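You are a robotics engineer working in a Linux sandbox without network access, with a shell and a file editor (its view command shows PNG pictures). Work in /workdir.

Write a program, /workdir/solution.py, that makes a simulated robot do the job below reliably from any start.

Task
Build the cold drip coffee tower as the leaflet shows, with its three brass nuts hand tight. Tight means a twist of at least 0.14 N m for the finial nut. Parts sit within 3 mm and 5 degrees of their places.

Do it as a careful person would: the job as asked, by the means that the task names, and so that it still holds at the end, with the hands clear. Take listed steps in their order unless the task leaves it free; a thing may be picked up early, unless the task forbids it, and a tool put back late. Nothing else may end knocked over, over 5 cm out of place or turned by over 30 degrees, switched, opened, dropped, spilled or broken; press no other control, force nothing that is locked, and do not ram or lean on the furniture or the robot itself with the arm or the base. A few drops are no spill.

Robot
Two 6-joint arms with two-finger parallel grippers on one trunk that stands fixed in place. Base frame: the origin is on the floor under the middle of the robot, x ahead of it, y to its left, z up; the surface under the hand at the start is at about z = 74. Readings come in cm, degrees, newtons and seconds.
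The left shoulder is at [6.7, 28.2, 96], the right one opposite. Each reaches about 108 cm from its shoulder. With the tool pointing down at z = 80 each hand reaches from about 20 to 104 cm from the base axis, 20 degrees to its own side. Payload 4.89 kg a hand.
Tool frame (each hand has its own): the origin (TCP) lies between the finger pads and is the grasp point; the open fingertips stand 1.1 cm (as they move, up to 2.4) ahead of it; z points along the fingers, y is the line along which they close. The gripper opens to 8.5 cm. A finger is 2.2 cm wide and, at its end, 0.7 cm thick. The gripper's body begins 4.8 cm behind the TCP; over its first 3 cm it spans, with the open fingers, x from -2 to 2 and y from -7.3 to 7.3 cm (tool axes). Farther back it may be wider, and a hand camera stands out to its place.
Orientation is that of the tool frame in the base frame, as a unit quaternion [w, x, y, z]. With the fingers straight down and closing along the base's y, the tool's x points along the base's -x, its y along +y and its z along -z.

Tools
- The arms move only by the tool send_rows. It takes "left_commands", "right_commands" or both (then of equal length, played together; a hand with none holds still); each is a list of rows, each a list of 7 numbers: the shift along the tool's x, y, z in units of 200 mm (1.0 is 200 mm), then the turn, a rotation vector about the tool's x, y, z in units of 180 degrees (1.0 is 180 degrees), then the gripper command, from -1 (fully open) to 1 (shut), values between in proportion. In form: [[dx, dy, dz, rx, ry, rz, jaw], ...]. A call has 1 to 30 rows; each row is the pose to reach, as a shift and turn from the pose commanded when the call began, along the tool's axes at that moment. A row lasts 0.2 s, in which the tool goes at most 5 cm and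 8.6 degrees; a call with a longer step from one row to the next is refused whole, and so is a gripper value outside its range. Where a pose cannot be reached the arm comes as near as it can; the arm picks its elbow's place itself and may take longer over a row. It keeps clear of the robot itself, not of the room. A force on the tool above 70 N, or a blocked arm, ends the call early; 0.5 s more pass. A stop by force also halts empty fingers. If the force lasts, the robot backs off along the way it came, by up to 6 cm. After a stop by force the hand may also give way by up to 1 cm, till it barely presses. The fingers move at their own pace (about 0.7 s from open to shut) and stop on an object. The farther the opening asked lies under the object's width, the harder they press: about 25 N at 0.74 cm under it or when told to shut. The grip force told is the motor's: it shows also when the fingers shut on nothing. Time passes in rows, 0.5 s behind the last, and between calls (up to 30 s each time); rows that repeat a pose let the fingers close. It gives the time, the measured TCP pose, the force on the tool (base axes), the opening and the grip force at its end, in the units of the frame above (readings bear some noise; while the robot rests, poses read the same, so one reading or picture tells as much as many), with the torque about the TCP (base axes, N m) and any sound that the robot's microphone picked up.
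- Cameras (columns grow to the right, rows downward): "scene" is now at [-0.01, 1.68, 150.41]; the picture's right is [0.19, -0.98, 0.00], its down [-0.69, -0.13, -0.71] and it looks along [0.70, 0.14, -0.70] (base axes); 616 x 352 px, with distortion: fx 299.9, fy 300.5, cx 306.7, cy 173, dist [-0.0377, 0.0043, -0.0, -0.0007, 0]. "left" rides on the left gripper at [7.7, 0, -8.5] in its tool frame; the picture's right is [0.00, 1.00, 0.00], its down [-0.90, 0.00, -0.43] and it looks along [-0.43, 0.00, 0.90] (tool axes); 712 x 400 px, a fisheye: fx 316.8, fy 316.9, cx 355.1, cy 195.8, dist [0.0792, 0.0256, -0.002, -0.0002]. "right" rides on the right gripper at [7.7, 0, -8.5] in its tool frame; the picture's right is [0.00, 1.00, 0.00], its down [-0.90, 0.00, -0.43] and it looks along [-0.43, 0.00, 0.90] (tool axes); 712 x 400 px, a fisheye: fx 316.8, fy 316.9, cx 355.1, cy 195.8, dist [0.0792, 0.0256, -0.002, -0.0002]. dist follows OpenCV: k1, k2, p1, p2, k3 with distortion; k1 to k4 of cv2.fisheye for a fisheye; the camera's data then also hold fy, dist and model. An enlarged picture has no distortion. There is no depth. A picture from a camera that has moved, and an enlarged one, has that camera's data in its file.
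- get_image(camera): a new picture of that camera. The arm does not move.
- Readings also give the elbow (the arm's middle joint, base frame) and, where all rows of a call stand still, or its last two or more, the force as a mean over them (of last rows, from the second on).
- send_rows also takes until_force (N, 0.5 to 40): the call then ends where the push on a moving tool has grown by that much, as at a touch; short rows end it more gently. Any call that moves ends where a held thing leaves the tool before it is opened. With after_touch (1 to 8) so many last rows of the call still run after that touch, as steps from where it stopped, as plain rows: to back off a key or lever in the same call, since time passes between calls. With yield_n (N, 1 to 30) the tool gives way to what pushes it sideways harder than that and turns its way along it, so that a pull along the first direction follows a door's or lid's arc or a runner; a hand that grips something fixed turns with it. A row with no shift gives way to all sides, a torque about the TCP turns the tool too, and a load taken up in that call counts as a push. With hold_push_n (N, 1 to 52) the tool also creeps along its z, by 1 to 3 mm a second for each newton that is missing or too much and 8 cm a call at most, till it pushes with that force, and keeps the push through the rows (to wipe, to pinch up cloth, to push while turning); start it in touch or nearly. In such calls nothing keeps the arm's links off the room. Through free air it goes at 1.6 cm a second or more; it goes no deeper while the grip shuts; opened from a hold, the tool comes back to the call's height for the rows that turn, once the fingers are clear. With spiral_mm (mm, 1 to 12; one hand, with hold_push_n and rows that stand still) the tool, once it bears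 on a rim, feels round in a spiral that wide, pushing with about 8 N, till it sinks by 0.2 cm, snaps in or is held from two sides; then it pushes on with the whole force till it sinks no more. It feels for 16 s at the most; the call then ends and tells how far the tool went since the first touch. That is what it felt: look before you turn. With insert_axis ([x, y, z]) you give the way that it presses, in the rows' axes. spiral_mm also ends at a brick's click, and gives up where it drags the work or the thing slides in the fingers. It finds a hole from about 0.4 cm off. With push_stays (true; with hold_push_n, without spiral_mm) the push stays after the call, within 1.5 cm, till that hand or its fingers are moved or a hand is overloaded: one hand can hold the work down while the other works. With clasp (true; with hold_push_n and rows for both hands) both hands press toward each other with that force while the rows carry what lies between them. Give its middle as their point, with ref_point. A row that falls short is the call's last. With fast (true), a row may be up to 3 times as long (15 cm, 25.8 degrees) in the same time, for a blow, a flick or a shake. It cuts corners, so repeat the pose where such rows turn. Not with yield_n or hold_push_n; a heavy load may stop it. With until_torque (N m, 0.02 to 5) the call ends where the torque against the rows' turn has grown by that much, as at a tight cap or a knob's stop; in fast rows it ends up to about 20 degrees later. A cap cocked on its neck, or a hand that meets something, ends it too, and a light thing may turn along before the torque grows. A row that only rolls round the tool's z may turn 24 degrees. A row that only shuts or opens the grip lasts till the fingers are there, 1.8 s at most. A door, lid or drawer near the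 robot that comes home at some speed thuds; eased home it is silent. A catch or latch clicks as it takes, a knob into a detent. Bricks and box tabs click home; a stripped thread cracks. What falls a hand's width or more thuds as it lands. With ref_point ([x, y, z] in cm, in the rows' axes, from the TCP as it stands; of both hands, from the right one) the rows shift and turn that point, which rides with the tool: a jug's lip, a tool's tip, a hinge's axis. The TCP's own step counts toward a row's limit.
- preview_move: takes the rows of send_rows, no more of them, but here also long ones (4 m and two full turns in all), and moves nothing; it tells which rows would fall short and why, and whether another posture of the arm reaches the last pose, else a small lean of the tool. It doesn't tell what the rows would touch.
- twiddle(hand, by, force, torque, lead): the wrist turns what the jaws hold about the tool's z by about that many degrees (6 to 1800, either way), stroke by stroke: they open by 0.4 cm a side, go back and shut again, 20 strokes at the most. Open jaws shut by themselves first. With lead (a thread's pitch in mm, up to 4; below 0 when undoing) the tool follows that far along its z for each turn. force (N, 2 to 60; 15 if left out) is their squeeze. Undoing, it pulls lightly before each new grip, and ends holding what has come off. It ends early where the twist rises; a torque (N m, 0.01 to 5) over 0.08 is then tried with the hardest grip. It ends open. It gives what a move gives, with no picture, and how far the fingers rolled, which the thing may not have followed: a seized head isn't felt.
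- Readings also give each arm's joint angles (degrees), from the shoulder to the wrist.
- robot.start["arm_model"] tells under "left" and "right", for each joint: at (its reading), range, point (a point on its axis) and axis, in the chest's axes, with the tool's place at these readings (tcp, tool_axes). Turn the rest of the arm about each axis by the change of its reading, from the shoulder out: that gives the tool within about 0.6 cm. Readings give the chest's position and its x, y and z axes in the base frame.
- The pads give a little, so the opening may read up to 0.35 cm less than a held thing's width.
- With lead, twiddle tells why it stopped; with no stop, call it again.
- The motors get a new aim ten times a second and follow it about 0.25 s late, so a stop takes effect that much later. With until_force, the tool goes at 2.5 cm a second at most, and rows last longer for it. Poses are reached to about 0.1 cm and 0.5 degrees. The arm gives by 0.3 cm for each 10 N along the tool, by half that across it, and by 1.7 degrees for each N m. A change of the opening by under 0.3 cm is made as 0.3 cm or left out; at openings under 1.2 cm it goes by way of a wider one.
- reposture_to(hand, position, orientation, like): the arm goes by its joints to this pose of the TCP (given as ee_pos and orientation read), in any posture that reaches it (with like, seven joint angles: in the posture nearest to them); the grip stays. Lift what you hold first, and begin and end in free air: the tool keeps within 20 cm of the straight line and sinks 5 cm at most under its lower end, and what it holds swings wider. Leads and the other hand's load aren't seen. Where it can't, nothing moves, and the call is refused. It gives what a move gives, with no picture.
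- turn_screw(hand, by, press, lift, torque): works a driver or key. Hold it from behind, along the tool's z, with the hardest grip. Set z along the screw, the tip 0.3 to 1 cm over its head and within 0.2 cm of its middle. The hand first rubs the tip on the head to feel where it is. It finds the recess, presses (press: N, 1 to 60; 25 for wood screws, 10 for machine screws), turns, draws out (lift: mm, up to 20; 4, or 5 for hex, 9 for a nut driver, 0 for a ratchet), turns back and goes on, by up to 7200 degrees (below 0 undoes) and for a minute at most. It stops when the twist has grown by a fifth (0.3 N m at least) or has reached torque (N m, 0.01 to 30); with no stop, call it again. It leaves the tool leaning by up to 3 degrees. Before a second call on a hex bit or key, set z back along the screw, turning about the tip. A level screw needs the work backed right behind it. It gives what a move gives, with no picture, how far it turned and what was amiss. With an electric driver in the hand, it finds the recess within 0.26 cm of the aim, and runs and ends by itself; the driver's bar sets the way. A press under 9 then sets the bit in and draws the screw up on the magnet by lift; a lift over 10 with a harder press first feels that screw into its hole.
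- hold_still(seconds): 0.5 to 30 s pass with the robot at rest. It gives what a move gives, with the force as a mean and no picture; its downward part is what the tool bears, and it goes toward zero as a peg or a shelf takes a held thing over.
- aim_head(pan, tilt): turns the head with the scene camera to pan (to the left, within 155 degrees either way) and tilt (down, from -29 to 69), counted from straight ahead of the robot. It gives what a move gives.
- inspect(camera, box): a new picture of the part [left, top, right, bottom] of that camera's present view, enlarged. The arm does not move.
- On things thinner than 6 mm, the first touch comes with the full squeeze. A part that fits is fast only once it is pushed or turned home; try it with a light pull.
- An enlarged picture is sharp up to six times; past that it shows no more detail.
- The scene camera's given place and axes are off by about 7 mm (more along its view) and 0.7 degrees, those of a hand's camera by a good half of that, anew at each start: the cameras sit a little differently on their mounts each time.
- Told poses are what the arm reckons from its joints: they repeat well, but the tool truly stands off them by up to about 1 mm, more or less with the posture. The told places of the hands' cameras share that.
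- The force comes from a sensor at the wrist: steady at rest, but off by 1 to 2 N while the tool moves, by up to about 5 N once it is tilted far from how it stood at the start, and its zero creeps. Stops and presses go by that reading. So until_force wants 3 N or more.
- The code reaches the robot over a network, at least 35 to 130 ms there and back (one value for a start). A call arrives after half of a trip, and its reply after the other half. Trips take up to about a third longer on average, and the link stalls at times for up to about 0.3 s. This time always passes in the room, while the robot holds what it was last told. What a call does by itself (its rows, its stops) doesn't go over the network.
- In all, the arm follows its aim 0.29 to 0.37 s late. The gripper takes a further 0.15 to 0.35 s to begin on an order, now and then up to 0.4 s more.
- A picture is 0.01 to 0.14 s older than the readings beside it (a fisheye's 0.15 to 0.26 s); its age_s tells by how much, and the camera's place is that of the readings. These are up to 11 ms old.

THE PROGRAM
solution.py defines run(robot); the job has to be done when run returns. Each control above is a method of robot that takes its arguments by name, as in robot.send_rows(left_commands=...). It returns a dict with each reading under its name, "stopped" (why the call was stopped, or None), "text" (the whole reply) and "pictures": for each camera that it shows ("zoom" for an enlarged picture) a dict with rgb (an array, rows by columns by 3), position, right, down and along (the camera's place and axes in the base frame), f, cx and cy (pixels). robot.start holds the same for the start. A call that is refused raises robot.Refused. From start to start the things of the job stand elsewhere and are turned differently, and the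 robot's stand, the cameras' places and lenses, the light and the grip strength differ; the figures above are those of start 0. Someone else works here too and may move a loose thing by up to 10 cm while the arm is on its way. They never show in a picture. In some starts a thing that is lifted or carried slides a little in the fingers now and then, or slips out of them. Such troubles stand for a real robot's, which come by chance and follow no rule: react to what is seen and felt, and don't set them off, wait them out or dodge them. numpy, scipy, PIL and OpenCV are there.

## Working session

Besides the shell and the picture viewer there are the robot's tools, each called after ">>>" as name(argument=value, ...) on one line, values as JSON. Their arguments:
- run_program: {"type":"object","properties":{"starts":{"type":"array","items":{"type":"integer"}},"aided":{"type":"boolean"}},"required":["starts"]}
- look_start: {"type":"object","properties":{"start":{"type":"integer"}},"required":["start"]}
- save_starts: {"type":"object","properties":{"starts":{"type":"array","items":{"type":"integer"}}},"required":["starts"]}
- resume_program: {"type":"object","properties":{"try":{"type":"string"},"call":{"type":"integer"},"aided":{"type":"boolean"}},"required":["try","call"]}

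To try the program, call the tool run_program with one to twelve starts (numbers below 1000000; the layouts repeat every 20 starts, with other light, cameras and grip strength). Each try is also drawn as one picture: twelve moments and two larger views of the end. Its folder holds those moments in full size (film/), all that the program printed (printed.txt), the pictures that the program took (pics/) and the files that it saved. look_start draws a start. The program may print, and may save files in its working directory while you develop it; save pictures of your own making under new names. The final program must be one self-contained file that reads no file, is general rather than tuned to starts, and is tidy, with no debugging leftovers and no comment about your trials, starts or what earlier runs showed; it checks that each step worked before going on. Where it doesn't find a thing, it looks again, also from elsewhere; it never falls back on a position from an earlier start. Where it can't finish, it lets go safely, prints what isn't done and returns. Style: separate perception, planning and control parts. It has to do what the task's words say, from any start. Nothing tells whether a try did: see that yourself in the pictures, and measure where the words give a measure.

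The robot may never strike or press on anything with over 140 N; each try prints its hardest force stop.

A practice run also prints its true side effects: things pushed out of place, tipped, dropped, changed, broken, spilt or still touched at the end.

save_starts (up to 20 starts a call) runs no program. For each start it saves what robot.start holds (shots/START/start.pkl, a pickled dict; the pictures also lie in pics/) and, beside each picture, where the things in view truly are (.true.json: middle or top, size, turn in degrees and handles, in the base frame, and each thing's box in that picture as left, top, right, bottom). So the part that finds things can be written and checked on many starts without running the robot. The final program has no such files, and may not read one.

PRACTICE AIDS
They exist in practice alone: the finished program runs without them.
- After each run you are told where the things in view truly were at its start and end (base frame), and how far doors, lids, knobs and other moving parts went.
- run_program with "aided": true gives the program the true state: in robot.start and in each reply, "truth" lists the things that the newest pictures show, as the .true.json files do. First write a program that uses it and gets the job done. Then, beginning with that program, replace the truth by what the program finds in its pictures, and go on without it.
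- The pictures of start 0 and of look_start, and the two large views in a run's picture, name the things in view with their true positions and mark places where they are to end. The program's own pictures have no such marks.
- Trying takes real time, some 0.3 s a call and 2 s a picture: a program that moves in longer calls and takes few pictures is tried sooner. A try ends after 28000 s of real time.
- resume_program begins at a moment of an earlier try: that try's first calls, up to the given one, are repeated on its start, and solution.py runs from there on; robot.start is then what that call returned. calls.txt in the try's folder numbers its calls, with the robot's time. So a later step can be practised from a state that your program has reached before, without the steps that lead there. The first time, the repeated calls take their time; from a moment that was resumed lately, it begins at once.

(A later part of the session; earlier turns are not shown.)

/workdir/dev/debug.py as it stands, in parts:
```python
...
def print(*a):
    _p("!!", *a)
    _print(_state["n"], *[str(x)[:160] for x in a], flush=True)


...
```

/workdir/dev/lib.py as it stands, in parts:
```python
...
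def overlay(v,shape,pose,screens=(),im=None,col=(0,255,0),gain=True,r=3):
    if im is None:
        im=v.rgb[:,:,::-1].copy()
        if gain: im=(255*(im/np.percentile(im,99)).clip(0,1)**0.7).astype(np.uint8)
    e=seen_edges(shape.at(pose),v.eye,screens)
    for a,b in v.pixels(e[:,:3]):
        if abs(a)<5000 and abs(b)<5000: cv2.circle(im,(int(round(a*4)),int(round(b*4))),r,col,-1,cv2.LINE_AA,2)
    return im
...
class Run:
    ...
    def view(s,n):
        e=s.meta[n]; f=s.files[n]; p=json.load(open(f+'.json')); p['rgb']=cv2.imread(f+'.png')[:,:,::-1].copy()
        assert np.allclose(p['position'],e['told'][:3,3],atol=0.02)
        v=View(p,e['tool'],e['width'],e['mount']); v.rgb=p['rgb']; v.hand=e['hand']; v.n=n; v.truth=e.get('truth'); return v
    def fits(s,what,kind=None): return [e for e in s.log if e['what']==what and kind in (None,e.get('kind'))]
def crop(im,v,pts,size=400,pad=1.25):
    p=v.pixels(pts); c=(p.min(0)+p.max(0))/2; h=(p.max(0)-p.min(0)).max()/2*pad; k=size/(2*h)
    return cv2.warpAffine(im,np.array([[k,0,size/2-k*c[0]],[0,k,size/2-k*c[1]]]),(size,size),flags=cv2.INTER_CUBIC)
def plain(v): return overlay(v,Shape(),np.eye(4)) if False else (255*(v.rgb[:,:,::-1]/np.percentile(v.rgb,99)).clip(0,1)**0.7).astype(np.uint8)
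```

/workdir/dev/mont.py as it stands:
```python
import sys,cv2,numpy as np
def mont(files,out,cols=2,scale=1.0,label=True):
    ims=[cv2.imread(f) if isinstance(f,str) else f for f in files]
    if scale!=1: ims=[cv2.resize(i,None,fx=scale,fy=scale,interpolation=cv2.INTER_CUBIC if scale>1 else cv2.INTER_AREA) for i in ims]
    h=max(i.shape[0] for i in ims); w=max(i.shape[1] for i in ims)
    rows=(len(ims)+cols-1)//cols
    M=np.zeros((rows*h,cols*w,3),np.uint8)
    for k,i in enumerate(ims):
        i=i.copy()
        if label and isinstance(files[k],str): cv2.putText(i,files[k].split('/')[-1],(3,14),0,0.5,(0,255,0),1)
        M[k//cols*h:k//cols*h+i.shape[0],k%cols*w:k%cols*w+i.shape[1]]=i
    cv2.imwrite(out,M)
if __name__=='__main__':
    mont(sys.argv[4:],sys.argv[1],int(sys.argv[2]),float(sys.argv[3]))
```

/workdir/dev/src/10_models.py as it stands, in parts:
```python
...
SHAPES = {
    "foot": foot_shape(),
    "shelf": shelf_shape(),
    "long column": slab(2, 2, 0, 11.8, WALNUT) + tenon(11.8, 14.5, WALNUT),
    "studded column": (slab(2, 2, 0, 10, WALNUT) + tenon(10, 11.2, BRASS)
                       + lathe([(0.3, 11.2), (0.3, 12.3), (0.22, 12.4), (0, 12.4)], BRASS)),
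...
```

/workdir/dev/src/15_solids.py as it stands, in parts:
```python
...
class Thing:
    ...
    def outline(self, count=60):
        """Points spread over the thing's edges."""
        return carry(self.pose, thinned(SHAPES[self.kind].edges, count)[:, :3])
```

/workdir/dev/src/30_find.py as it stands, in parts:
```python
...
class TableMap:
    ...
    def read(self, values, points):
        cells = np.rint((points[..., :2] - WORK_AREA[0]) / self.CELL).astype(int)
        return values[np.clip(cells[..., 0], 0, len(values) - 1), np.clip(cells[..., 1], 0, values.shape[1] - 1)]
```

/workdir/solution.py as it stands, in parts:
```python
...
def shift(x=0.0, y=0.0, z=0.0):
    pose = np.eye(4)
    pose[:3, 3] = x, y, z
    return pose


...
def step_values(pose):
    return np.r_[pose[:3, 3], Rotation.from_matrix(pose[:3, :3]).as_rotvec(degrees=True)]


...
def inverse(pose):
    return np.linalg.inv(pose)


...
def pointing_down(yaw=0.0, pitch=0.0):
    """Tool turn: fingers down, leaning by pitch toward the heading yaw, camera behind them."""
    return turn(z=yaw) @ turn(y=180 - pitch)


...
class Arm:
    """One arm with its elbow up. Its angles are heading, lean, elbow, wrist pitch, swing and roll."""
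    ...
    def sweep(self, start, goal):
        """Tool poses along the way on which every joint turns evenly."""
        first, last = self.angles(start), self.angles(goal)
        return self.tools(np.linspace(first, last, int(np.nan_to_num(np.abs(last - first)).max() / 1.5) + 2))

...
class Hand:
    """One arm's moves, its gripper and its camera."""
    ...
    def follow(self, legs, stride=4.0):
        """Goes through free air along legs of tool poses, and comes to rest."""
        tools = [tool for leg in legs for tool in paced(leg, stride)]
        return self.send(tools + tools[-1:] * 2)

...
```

View /tmp/o.png

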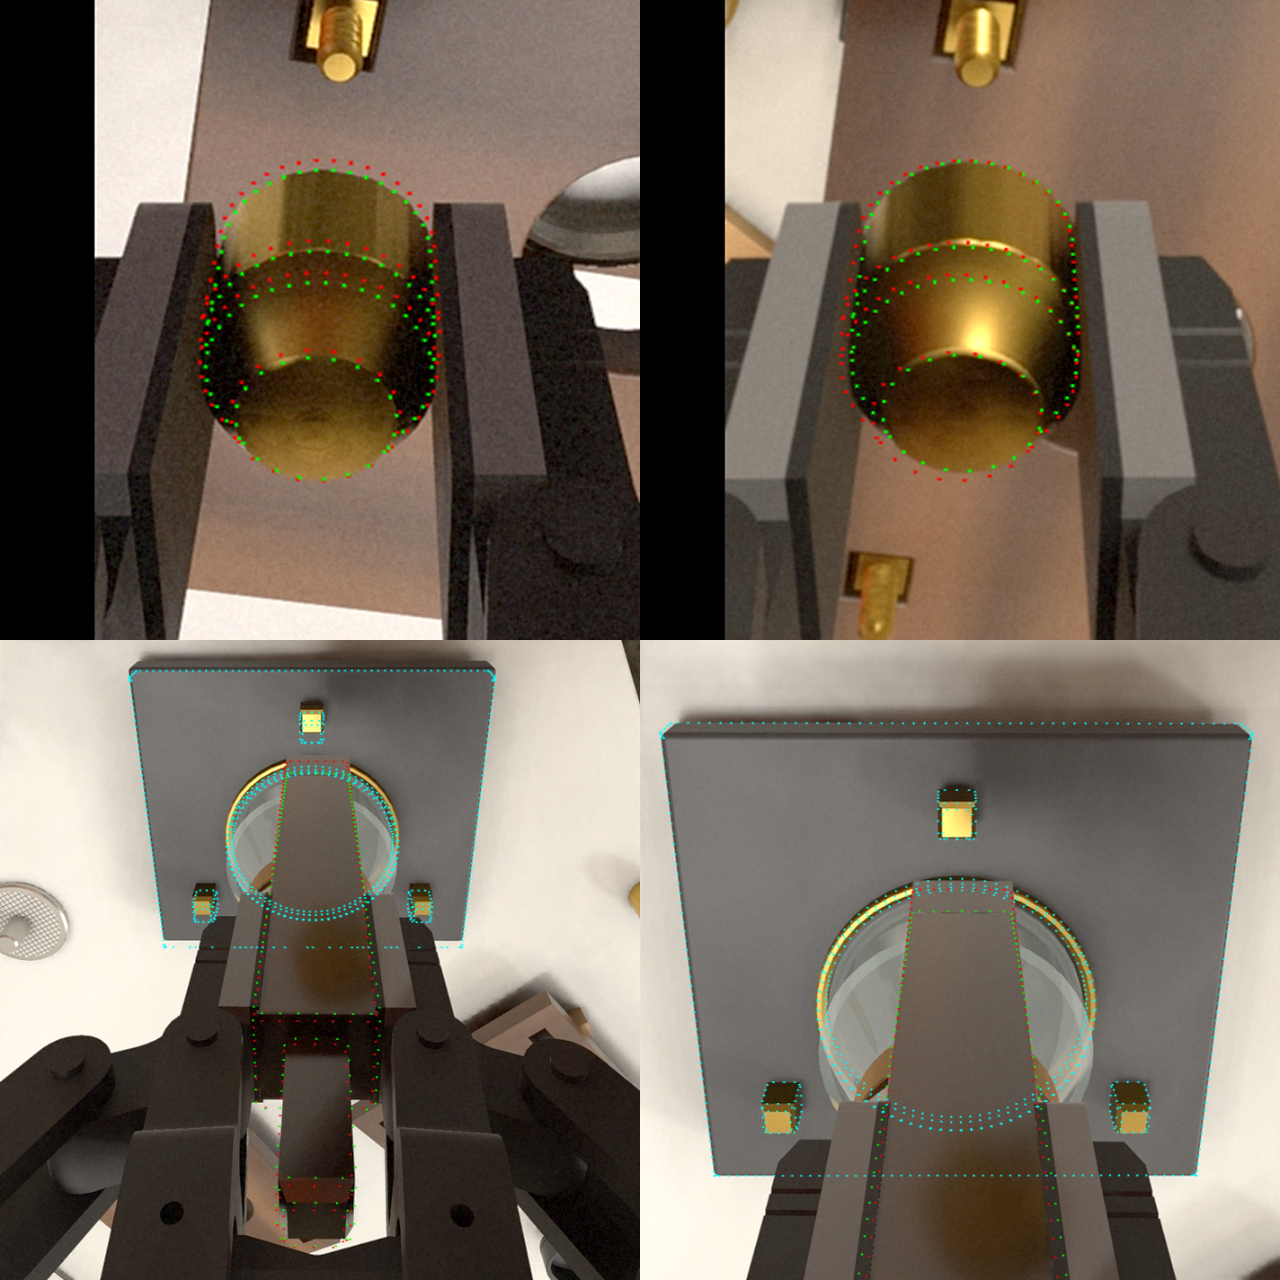

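```bash
cd /workdir && for s in 1 3 17; do echo "--- $s"; grep "held#" runs/015_start$s/debug.txt | sed -E 's/ +/ /g; s/slip //; s/score//' | grep -v nut | cut -c1-80 | paste - - ; done; grep -E -B7 -A4 "STOP.*left the tool" runs/015_start1/debug.txt | grep -v -E "settle|^(left_|right_|time)" | cut -c1-140; grep -E "search|found" runs/015_start*/debug.txt | cut -c1-100
```

```text
--- 1
 held#52 filter disc [ 0.02 0.04 -0.11 -0.11 -0.29 -0.06]  0.85	 held#101 carafe [ 0.06 0.08 -0.07 -0.19 0.24 0.04]  0.80
 held#118 funnel [ 0.08 0.06 -0.05 -0.13 -0.2 0. ]  0.89	 held#138 long column [ 0.03 0.02 -0.09 -0.06 0.09 0.01]  0.92
 held#156 long column [ 0.02 0.05 -0.09 0.2 -0.4 -0.01]  0.90	 held#173 long column [-0.47 0.01 -0.37 0.1 3.35 -0.02]  0.72
 held#183 long column [ 0. 0.01 0.19 0.01 -0.39 0.01]  0.95	 held#231 shelf [-0.06 -0.04 -0.04 0.04 -0.17 -0.3 ]  0.95
 held#247 filter holder [ 0.05 0.04 -0.04 -0.01 -0.08 0.03]  0.80	 held#266 filter disc [ 0.11 0.04 -0.08 -0.02 -0.79 0. ]  0.82
 held#284 barrel [ 0.02 0.03 0.69 -0.17 -0.93 -0.01]  0.77	 held#303 spreader [ 0.13 0.05 -0.1 -0.1 0.57 0.02]  0.86
 held#319 studded column [-0.07 0.05 0. 0.11 0.15 -0.06]  0.79	 held#334 studded column [-0.12 0.04 -0.01 0.19 0.48 -0.04]  0.80
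 held#351 studded column [-0.18 0.01 0.38 0.24 0.6 -0.05]  0.81	 held#373 shelf [ 0.02 -0.09 0.01 0.04 0.57 -0.46]  0.87
--- 3
 held#78 carafe [-0.06 0.03 -0.06 0.14 -0.14 -0.04]  0.73	 held#94 funnel [ 0.04 0.03 -0.03 -0.1 0.35 0. ]  0.91
 held#111 long column [ 0.01 0. -0.03 0.08 -0.09 -0. ]  0.95	 held#128 long column [-0. 0.04 -0.07 0.02 0.18 -0. ]  0.96
 held#144 long column [-0.08 0.05 0.17 -0.2 1.22 0.04]  0.76	 held#162 shelf [-0.05 -0.03 -0.04 0.01 -0.31 0.03]  0.84
 held#181 filter holder [-0. 0. 0.02 -0.07 1.35 0.01]  0.72	 held#196 filter disc [ 0.03 0.03 -0.07 -0.05 0.06 0.03]  0.78
 held#213 barrel [-0.05 0.01 -0.02 -0.09 -0.72 -0.01]  0.73	 held#231 spreader [ 0.1 -0.01 -0.21 0.03 1.1 -0. ]  0.66
 held#241 spreader [ 0.06 0.01 -0.21 0.04 -0.45 0. ]  0.67	 held#257 studded column [-0.14 -0. 0.07 -0.08 0.48 0.01]  0.87
 held#276 studded column [-0.06 0.01 0.05 -0.07 0.59 0.02]  0.81	 held#295 studded column [-0.29 0.05 0.16 0.11 1.14 -0.15]  0.81
 held#333 shelf [-0.09 -0.01 -0.03 -0.01 0.37 0.06]  0.86	 held#440 valve [-0.11 0.03 0.08 -0.02 -0.22 -0.01]  0.65
 held#456 water glass [-0.02 0.02 0.14 0.02 0.3 -0.08]  0.58	 held#473 lid [-0.02 0.05 0.06 -0.17 0.24 0.15]  0.95
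--- 17
 held#91 carafe [-0. 0.04 -0.04 -0.21 -0.3 0.02]  0.72	 held#109 funnel [ 0.13 0.01 -0.11 0.07 0.5 0. ]  0.86
 held#127 long column [-0.06 0.01 0.01 -0.15 0.25 0.08]  0.93	 held#146 long column [-0.05 0.02 0.03 -0.13 0.26 0.04]  0.84
 held#164 long column [-0.18 0.02 0.16 -0.1 0.59 -0.01]  0.86	 held#185 shelf [ 0.01 -0.01 0.02 0.11 0.05 0.23]  0.86
 held#201 filter holder [ 0.01 0.02 -0.03 -0.06 0.89 0.01]  0.69	 held#221 filter disc [ 0.01 0.06 0. -0.05 0.24 0.01]  0.79
 held#240 barrel [-0.08 0.01 0.08 -0.01 -0.15 0.01]  0.71	 held#257 spreader [-0.02 0.02 0.13 0. -1.47 -0. ]  0.72
 held#276 studded column [-0.12 0.04 0.08 -0.22 0.75 0.06]  0.84	 held#294 studded column [-0.38 0.04 0.49 -0.12 2.28 0.04]  0.69
 held#312 studded column [-0.16 0.02 0.23 0.32 0.83 -0.12]  0.81	 held#335 shelf [ 0.14 0.04 -0.03 0.02 -0.46 -0.15]  0.88
 held#439 valve [-0.08 0.03 0.07 -0.03 1.27 -0. ]  0.60	 held#456 water glass [-0.2 -0.01 0.69 -0. -1.13 -0.03]  0.49
 held#471 water glass [-0.08 0.04 0.08 -0.03 0.57 -0. ]  0.56	 held#488 lid [ 0.05 0.04 -0.04 -0. -0.95 0.01]  0.87
   grip 2.90 -> 2.89 0N F [ 0.6 -0.1  0.7]
   see#193 long column at [71.56  7.37 76.08] moved [ 0.01 -0.01 -0.01] rot [-0.04 -0.02  0.36] score 0.90
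[193 t=521 cpu=28] FIT shelf left pitch 0 from [75.52 27.91 75.39] to [71.63  1.13 87.89]
   see#196 foot at [71.74  1.09 74.11] moved [ 0.12 -0.04  0.02] rot [-0.   -0.   -0.07] score 0.70
   see#198 shelf at [75.46 27.97 75.47] moved [-0.05  0.06  0.08] rot [-0.42  0.18 -0.03] score 0.95
   feel#200 free off [0.01 0.03 0.02] F [0.1 0.3 0. ] T [-0.02  0.02  0.03]
   grip 5.30 -> 6.20 34N F [0.2 0.5 0.5]
   STOP 203 send_rows stopped in row 11 (left hand): the held thing left the tool; the commanded pose is now the measured one
   follow#203 miss [  0.83  22.2    2.6    0.63  -0.12 -85.5 ]
!! stopped in row 11 (left hand): the held thing left the tool; the commanded pose is now the measured one
   search shelf from [75.42 28.04 76.72]
   found shelf at [78.82 27.81 75.  ]
[207 t=564 cpu=29] FIT shelf left pitch 0 from [91.82 26.25 75.46] to [71.74  1.09 87.91]
   see#209 foot at [71.74  1.11 74.1 ] moved [-0.01  0.02 -0.01] rot [-0. -0.  0.] score 0.74
   see#211 shelf at [91.77 26.28 75.48] moved [-0.04  0.02  0.02] rot [ 0.04 -0.28 -0.01] score 0.97
   feel#213 free off [-0.02  0.    0.03] F [-0.5  0.1  0.1] T [-0.01 -0.06  0.03]
   grip 4.45 -> 5.40 33N F [-1.   0.1  0.4]
   STOP 216 send_rows stopped in row 10 (left hand): the held thing left the tool; the commanded pose is now the measured one
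   follow#216 miss [-29.44 -24.89   2.93  -0.27  -0.09  93.14]
!! stopped in row 10 (left hand): the held thing left the tool; the commanded pose is now the measured one
   search shelf from [91.72 26.27 76.65]
   found shelf at [91.51 26.71 75.37]
--
   grip 3.10 -> 3.08 0N F [-0.8  0.4 -0.3]
   see#404 nut at [ 71.69   7.36 100.29] moved [-0.06  0.02  0.  ] rot [ 0. -0. -0.] score 0.60
[404 t=1251 cpu=37] FIT nut right pitch 0 from [ 77.94 -15.2   74.  ] to [ 66.46  -2.11 100.29]
   see#407 nut at [ 77.94 -15.15  74.  ] moved [0.   0.05 0.  ] rot [ 0. -0.  0.] score 0.60
   feel#409 free off [0.04 0.   0.  ] F [-0.1 -0.3  0.4] T [0.08 0.   0.01]
   grip 1.20 -> 2.16 35N F [ 0.4 -0.1  0.7]
   STOP 412 send_rows stopped in row 7 (right hand): the held thing left the tool; the commanded pose is now the measured one
   follow#412 miss [ -8.88 -15.07  17.74   0.37  -0.31   1.14]
!! stopped in row 7 (right hand): the held thing left the tool; the commanded pose is now the measured one
   search nut from [ 77.99 -15.2   75.15]
   found nut at [76.99 -8.22 74.  ]
runs/015_start1/debug.txt:   search shelf from [75.42 28.04 76.72]
runs/015_start1/debug.txt:   found shelf at [78.82 27.81 75.  ]
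runs/015_start1/debug.txt:   search shelf from [91.72 26.27 76.65]
runs/015_start1/debug.txt:   found shelf at [91.51 26.71 75.37]
runs/015_start1/debug.txt:   search nut from [ 77.99 -15.2   75.15]
runs/015_start1/debug.txt:   found nut at [76.99 -8.22 74.  ]
runs/015_start1/debug.txt:   search nut from [76.77 -8.65 74.  ]
runs/015_start1/debug.txt:   found nut at [76.97 -8.59 74.  ]
runs/015_start1/debug.txt:   search nut from [76.97 -8.59 74.  ]
runs/015_start1/debug.txt:   found nut at [77.03 -8.53 74.  ]
runs/015_start1/debug.txt:   search nut from [77.03 -8.53 74.  ]
runs/015_start1/debug.txt:   found nut at [77.05 -8.47 74.  ]
runs/015_start1/debug.txt:   search nut from [77.05 -8.47 74.  ]
runs/015_start1/debug.txt:   found nut at [77.07 -8.41 74.  ]
runs/015_start1/debug.txt:   search nut from [76.9  -8.83 74.  ]
runs/015_start1/debug.txt:   found nut at [77.26 -8.63 74.  ]
runs/015_start17/debug.txt:   search foot from [81.7   3.36 74.03]
runs/015_start17/debug.txt:   found foot at [74.24  3.28 74.  ]
runs/015_start3/debug.txt:   search shelf from [97.65 28.56 75.3 ]
runs/015_start3/debug.txt:   found shelf at [96.49 37.31 74.63]
```

```bash
cd /workdir && cat > /tmp/t.py <<'E'
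exec(open('/workdir/dev/lib.py').read())
ims=[]; r=Run(15,1)
for n in (173,284,351):
    v=r.view(n); e=[e for e in r.fits('held') if e['n']==n][0]
    im=overlay(v,SHAPES[e['kind']],e['prior'],col=(0,0,255),r=3); im=overlay(v,SHAPES[e['kind']],e['pose'],im=im,r=3)
    ims.append(crop(im,v,Thing(e['kind'],e['prior']).outline(300),480,1.15))
ns=[n for n in r.meta if 440<n<450 or 203<n<208]; print(ns)
for n in ns[:3]:
    ims.append(cv2.resize(plain(r.view(n)),(480,480)))
mont(ims,'/tmp/o.png',3)
E
python /tmp/t.py; sed -n '/t=521/,/t=564/p' runs/015_start1/debug.txt | head -3 >/dev/null; awk '/held#173/{f=1} f{print; if(++c>14) exit}' runs/015_start1/debug.txt | cut -c1-130
```

```text
[205, 207, 441, 449]
   held#173 long column slip [-0.47  0.01 -0.37  0.1   3.35 -0.02] score 0.72
   see#173 foot at [71.62  1.11 74.1 ] moved [ 0.03 -0.05 -0.  ] rot [-0. -0.  0.] score 0.80
   feel#175 free off [-0.    0.03 -0.08] F [0.9 0.3 0.9] T [-0.01  0.13  0.01]
   settle 0.11 0.10 0.13 0.08
   feel#180 touch off [ 0.01 -0.02  1.04] F [ 0.8 -0.6  1.3] T [-0.01  0.09  0.  ]
   feel#181 touch off [ 0.03 -0.06  1.03] F [ 0.3 -1.4  1.3] T [-0.09  0.02 -0.02]
   held#183 long column slip [ 0.    0.01  0.19  0.01 -0.39  0.01] score 0.95
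   see#183 foot at [71.63  1.13 74.09] moved [ 0.    0.02 -0.01] rot [-0. -0. -0.] score 0.70
   feel#185 free off [-0.02  0.    0.07] F [0.2 0.4 0.1] T [-0.03  0.03  0.  ]
   settle 0.04 0.04 0.05 0.05
   feel#190 touch off [0.03 0.04 0.4 ] F [0.3 0.  0.9] T [0.13 0.04 0.  ]
   grip 2.90 -> 2.89 0N F [ 0.6 -0.1  0.7]
   see#193 long column at [71.56  7.37 76.08] moved [ 0.01 -0.01 -0.01] rot [-0.04 -0.02  0.36] score 0.90
[193 t=521 cpu=28] FIT shelf left pitch 0 from [75.52 27.91 75.39] to [71.63  1.13 87.89]
   see#196 foot at [71.74  1.09 74.11] moved [ 0.12 -0.04  0.02] rot [-0.   -0.   -0.07] score 0.70
```

View /tmp/o.png

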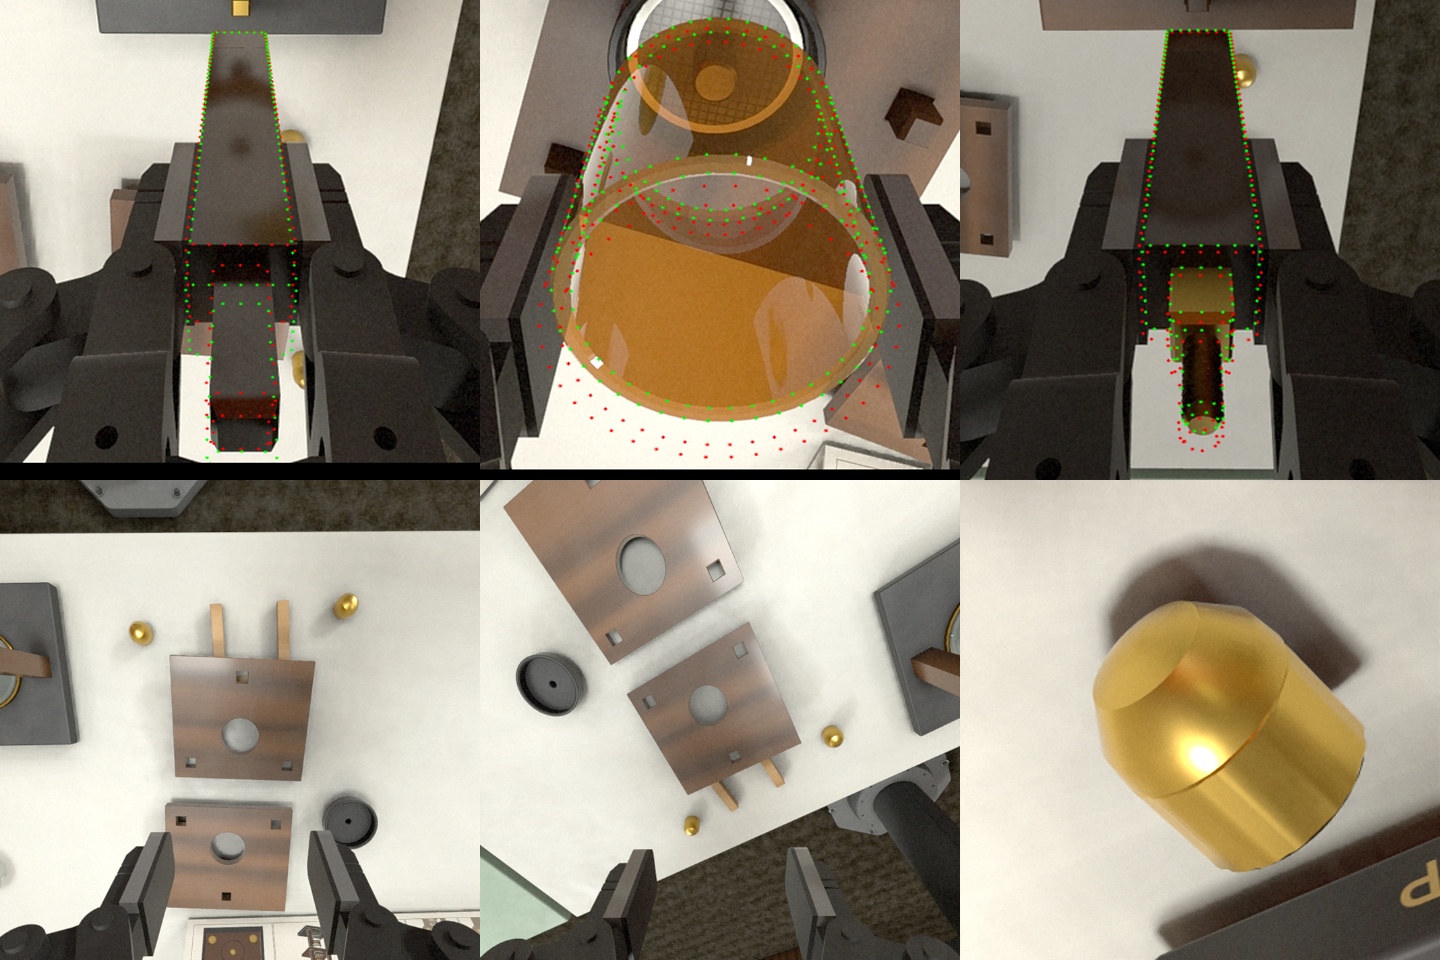

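```bash
cd /workdir && cat dev/src/*.py > solution.py && cat >> solution.py <<'E'
def run(robot):
    np.set_printoptions(suppress=True, precision=2, linewidth=200)
    h = Hand(robot, "right")
    G = shift(68, -10, 104) @ pointing_down(20, 0)
    h.follow([Arm(robot.start, "right").sweep(h.tool, G)])
    def raw(d, n=3, **k):
        h.reply = robot.send_rows(right_commands=[[*(float(x) for x in np.array(d) * min(1, (i + 1) / max(1, n - 2)) / 20), 0, 0, 0, -1] for i in range(n)], **k)
    def show(tag, off=(0, 0, 0)): print(tag, step_values(inverse(G @ shift(*off)) @ h.tool))
    show("arrive")
    for i in range(3): raw((0, 0, 0)); show("still")
    for i in range(4): raw((0.05, 0, 0)); show("x.05", (0.05 * (i + 1), 0, 0))
    G = G @ shift(0.2)
    for i in range(4): raw((0, 0, 0.5), 5); show("z.5", (0, 0, 0.5 * (i + 1)))
    G = G @ shift(z=2)
    for i in range(4): raw((0, 0, 1.5), 14, until_force=5); show("z1.5 guarded", (0, 0, 1.5 * (i + 1)))
    G = G @ shift(z=6)
    for i in range(4): raw((0, 0, -1.5), 5); show("up", (0, 0, -1.5 * (i + 1)))
E
```

```text
(no output)
```

>>> run_program(starts=[0], aided=true)

```text
start 0: the program ran to its end; ended at 39 s after 20 calls; force stops 0; side effects: none; picture: runs/016_start0/film.png
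truly, at the start (base frame, cm): tower foot middle [82.9, 18.0, 75.7], turned -90.0 degrees; long column middle [78.9, -16.2, 82.2], turned -84.0 degrees; studded column middle [72.9, -16.8, 81.2], turned -84.0 degrees; long column middle [79.5, -21.3, 82.2], turned -84.0 degrees; studded column middle [73.5, -22.0, 81.2], turned -84.0 degrees; long column middle [80.0, -26.5, 82.2], turned -84.0 degrees; studded column middle [74.1, -27.2, 81.2], turned -84.0 degrees; tower shelf middle [76.3, 39.6, 76.0], turned -36.0 degrees; tower shelf middle [103.2, 22.3, 74.6], turned 10.0 degrees; carafe middle [67.8, 61.6, 78.0], turned -3.0 degrees; carafe funnel middle [84.6, 61.2, 75.0], turned 121.0 degrees; filter holder middle [97.9, 51.0, 75.5], turned -128.0 degrees; filter disc middle [84.5, 3.5, 75.1], turned -53.0 degrees; amber grounds barrel middle [89.1, -27.5, 76.9], turned 75.0 degrees; drip spreader middle [63.5, -21.7, 74.8], turned -142.0 degrees; drip valve middle [72.6, -0.5, 75.7], turned 97.0 degrees
truly, at the end (base frame, cm): tower foot middle [82.9, 18.0, 75.7], turned -90.0 degrees; long column middle [78.9, -16.2, 82.2], turned -84.0 degrees; studded column middle [72.9, -16.8, 81.2], turned -84.0 degrees; long column middle [79.5, -21.3, 82.2], turned -84.0 degrees; studded column middle [73.5, -22.0, 81.2], turned -84.0 degrees; long column middle [80.0, -26.5, 82.2], turned -84.0 degrees; studded column middle [74.1, -27.2, 81.2], turned -84.0 degrees; tower shelf middle [76.3, 39.6, 76.0], turned -36.0 degrees; tower shelf middle [103.2, 22.3, 74.6], turned 10.0 degrees; carafe middle [67.8, 61.6, 78.0], turned -3.0 degrees; carafe funnel middle [84.6, 61.2, 75.0], turned 121.0 degrees; filter holder middle [97.9, 51.0, 75.5], turned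 -128.0 degrees; filter disc middle [84.5, 3.5, 75.1], turned -53.0 degrees; amber grounds barrel middle [89.1, -27.5, 76.9], turned 75.0 degrees; drip spreader middle [63.5, -21.7, 74.8], turned -142.0 degrees; drip valve middle [72.6, -0.5, 75.7], turned 97.0 degrees
arrive [-0.04  0.02  0.01  0.15 -0.21  0.08]
still [-0.04  0.01  0.    0.15 -0.21  0.19]
still [-0.04  0.01  0.    0.15 -0.21  0.19]
still [-0.04  0.01  0.    0.15 -0.21  0.19]
x.05 [-0.09  0.01  0.    0.15 -0.21  0.19]
x.05 [-0.03  0.02  0.    0.15 -0.21  0.19]
x.05 [-0.08  0.02  0.    0.15 -0.21  0.19]
x.05 [-0.04  0.05  0.    0.15 -0.21  0.19]
z.5 [-0.04  0.06  0.04  0.15 -0.21  0.19]
z.5 [-0.04  0.04  0.    0.15 -0.21  0.19]
z.5 [-0.07  0.04  0.01  0.13 -0.09  0.19]
z.5 [-0.04  0.06  0.02  0.15 -0.21  0.19]
z1.5 guarded [-0.05  0.05 -0.02  0.15 -0.21  0.19]
z1.5 guarded [-0.07  0.04 -0.06  0.15 -0.21  0.19]
z1.5 guarded [-0.05  0.05 -0.05  0.15 -0.21  0.19]
z1.5 guarded [-0.05  0.05 -0.05  0.15 -0.21  0.19]
up [-0.02  0.06  0.    0.15 -0.21  0.19]
up [-0.01  0.07  0.01  0.15 -0.21  0.19]
up [ 0.02  0.08 -0.04  0.15 -0.21  0.19]
up [-0.01  0.05  0.02  0.13 -0.09  0.19]
```

```bash
cd /workdir && cat dev/fitround.py | head -40; cat > /tmp/t.py <<'E'
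exec(open('/workdir/dev/lib.py').read())
ims=[]
for s,n in ((17,347),(3,364),(17,388),(3,371)):
    r=Run(15,s); v=r.view(n); e=[e for e in r.log if e.get('kind')=='nut' and e['n']==n][0]
    im=overlay(v,SHAPES['nut'],e['pose'] if e['what']=='standing' else e['prior'],r=5)
    ims.append(crop(im,v,Thing('nut',e['prior']).outline(300),420,1.2))
mont(ims,'/tmp/o.png',4)
E
python /tmp/t.py
```

```text
exec(open('/workdir/dev/dimfit.py').read())
L=load('007'); C=dict(zip(HANDS,np.load('dev/cal1.npy')))
T={t['name']:true_pose(t) for t in truth_of(1)}
T['lid']=shift(64.1,-19.75,74); T['nut']=shift(68.26,17.6,74); T['water glass']=shift(95.7,-3.4,74)
def other(h): return 'left' if h=='right' else 'right'
def heldview(i,shape):
    v=view_of(L[i],C[L[i]['hand']]); h=other(v.hand); tool=tool_of(L[i]['pose'],h); w=L[i]['pose'][h+'_width']
    # mask the holding fingers
    pad,tip=w/2,finger_reach(w); m=np.ones(v.clear.shape,np.uint8)
    near=1 if (inverse(tool)@np.r_[v.eye,1])[1]>0 else -1
    cs=[(x,near*y,z) for x in (-1.2,1.2) for y,z in ((pad-.05,tip+.1),(pad+1.0,tip+.1),(pad-.05,-4),(pad+2.5,-4))]
    cv2.fillConvexPoly(m,cv2.convexHull(v.pixels(carry(tool,np.array(cs))).astype(np.int32)),0); v.clear=v.clear*m
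    best=(-1,None)
    for z in np.arange(-1,9,0.05):
        P=tool@shift(z=z)@turn(x=180)
        e=thinned(seen_edges(shape,carry(inverse(P),v.eye[None])[0]),200); pts=carry(P,e[:,:3]); ok=v.shows(pts)
        if ok.sum()<40: continue
        o=v.nearest_edges(v.pixels(pts[ok]),v.normals(pts[ok],e[ok,3:6]@P[:3,:3].T),12)
        s=np.nan_to_num(np.exp(-(o/6)**2)).sum()
        if s>best[0]: best=(s,P)
    return v,best[1]
def go(kind,make,d0,table,held,dsig=0.08,wins=(0.2,0.15,0.1,0.07,0.05,0.05)):
    sh=make(np.array(d0,float)); tv=[view_of(L[i],C[L[i]['hand']]) for i in table]; hv=[heldview(i,sh) for i in held]
    P0=level(T[kind]); P0[2,3]=74
    o=np.arange(-0.6,0.6,0.015); G=(pose_grid(o,o).reshape(-1,4,4))@P0; sc=0
    for v in tv:
        eye=carry(inverse(P0),v.eye[None])[0]; e,f=thinned(seen_edges(sh,eye),300),seen_faces(sh,eye,20)
        sc=sc+in_batches(lambda P:v.match(e,f,P)[0],G)
    sc=cv2.GaussianBlur(sc.reshape(len(o),len(o)),(0,0),1.5).ravel(); print(kind,(G[sc.argmax()]-P0)[:2,3]); P0=G[sc.argmax()]
    def scene(x): return [(v,shift(x[0],x[1],x[2])@P0) for v in tv]+[(v,P@step(np.r_[x[3+5*k:8+5*k],0])) for k,(v,P) in enumerate(hv)]
    sp=[0.3,0.3,0.03]+[0.2,0.2,0.3,1.5,1.5]*len(hv)
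    x,d,N,sd=dimfit(make,d0,dsig,scene,sp,wins)
    sh=make(d)
    return [overlay(v,sh,v.tool@step(n)@inverse(v.tool)@P,r=5) for (v,P),n in zip(scene(x),N)],d
```

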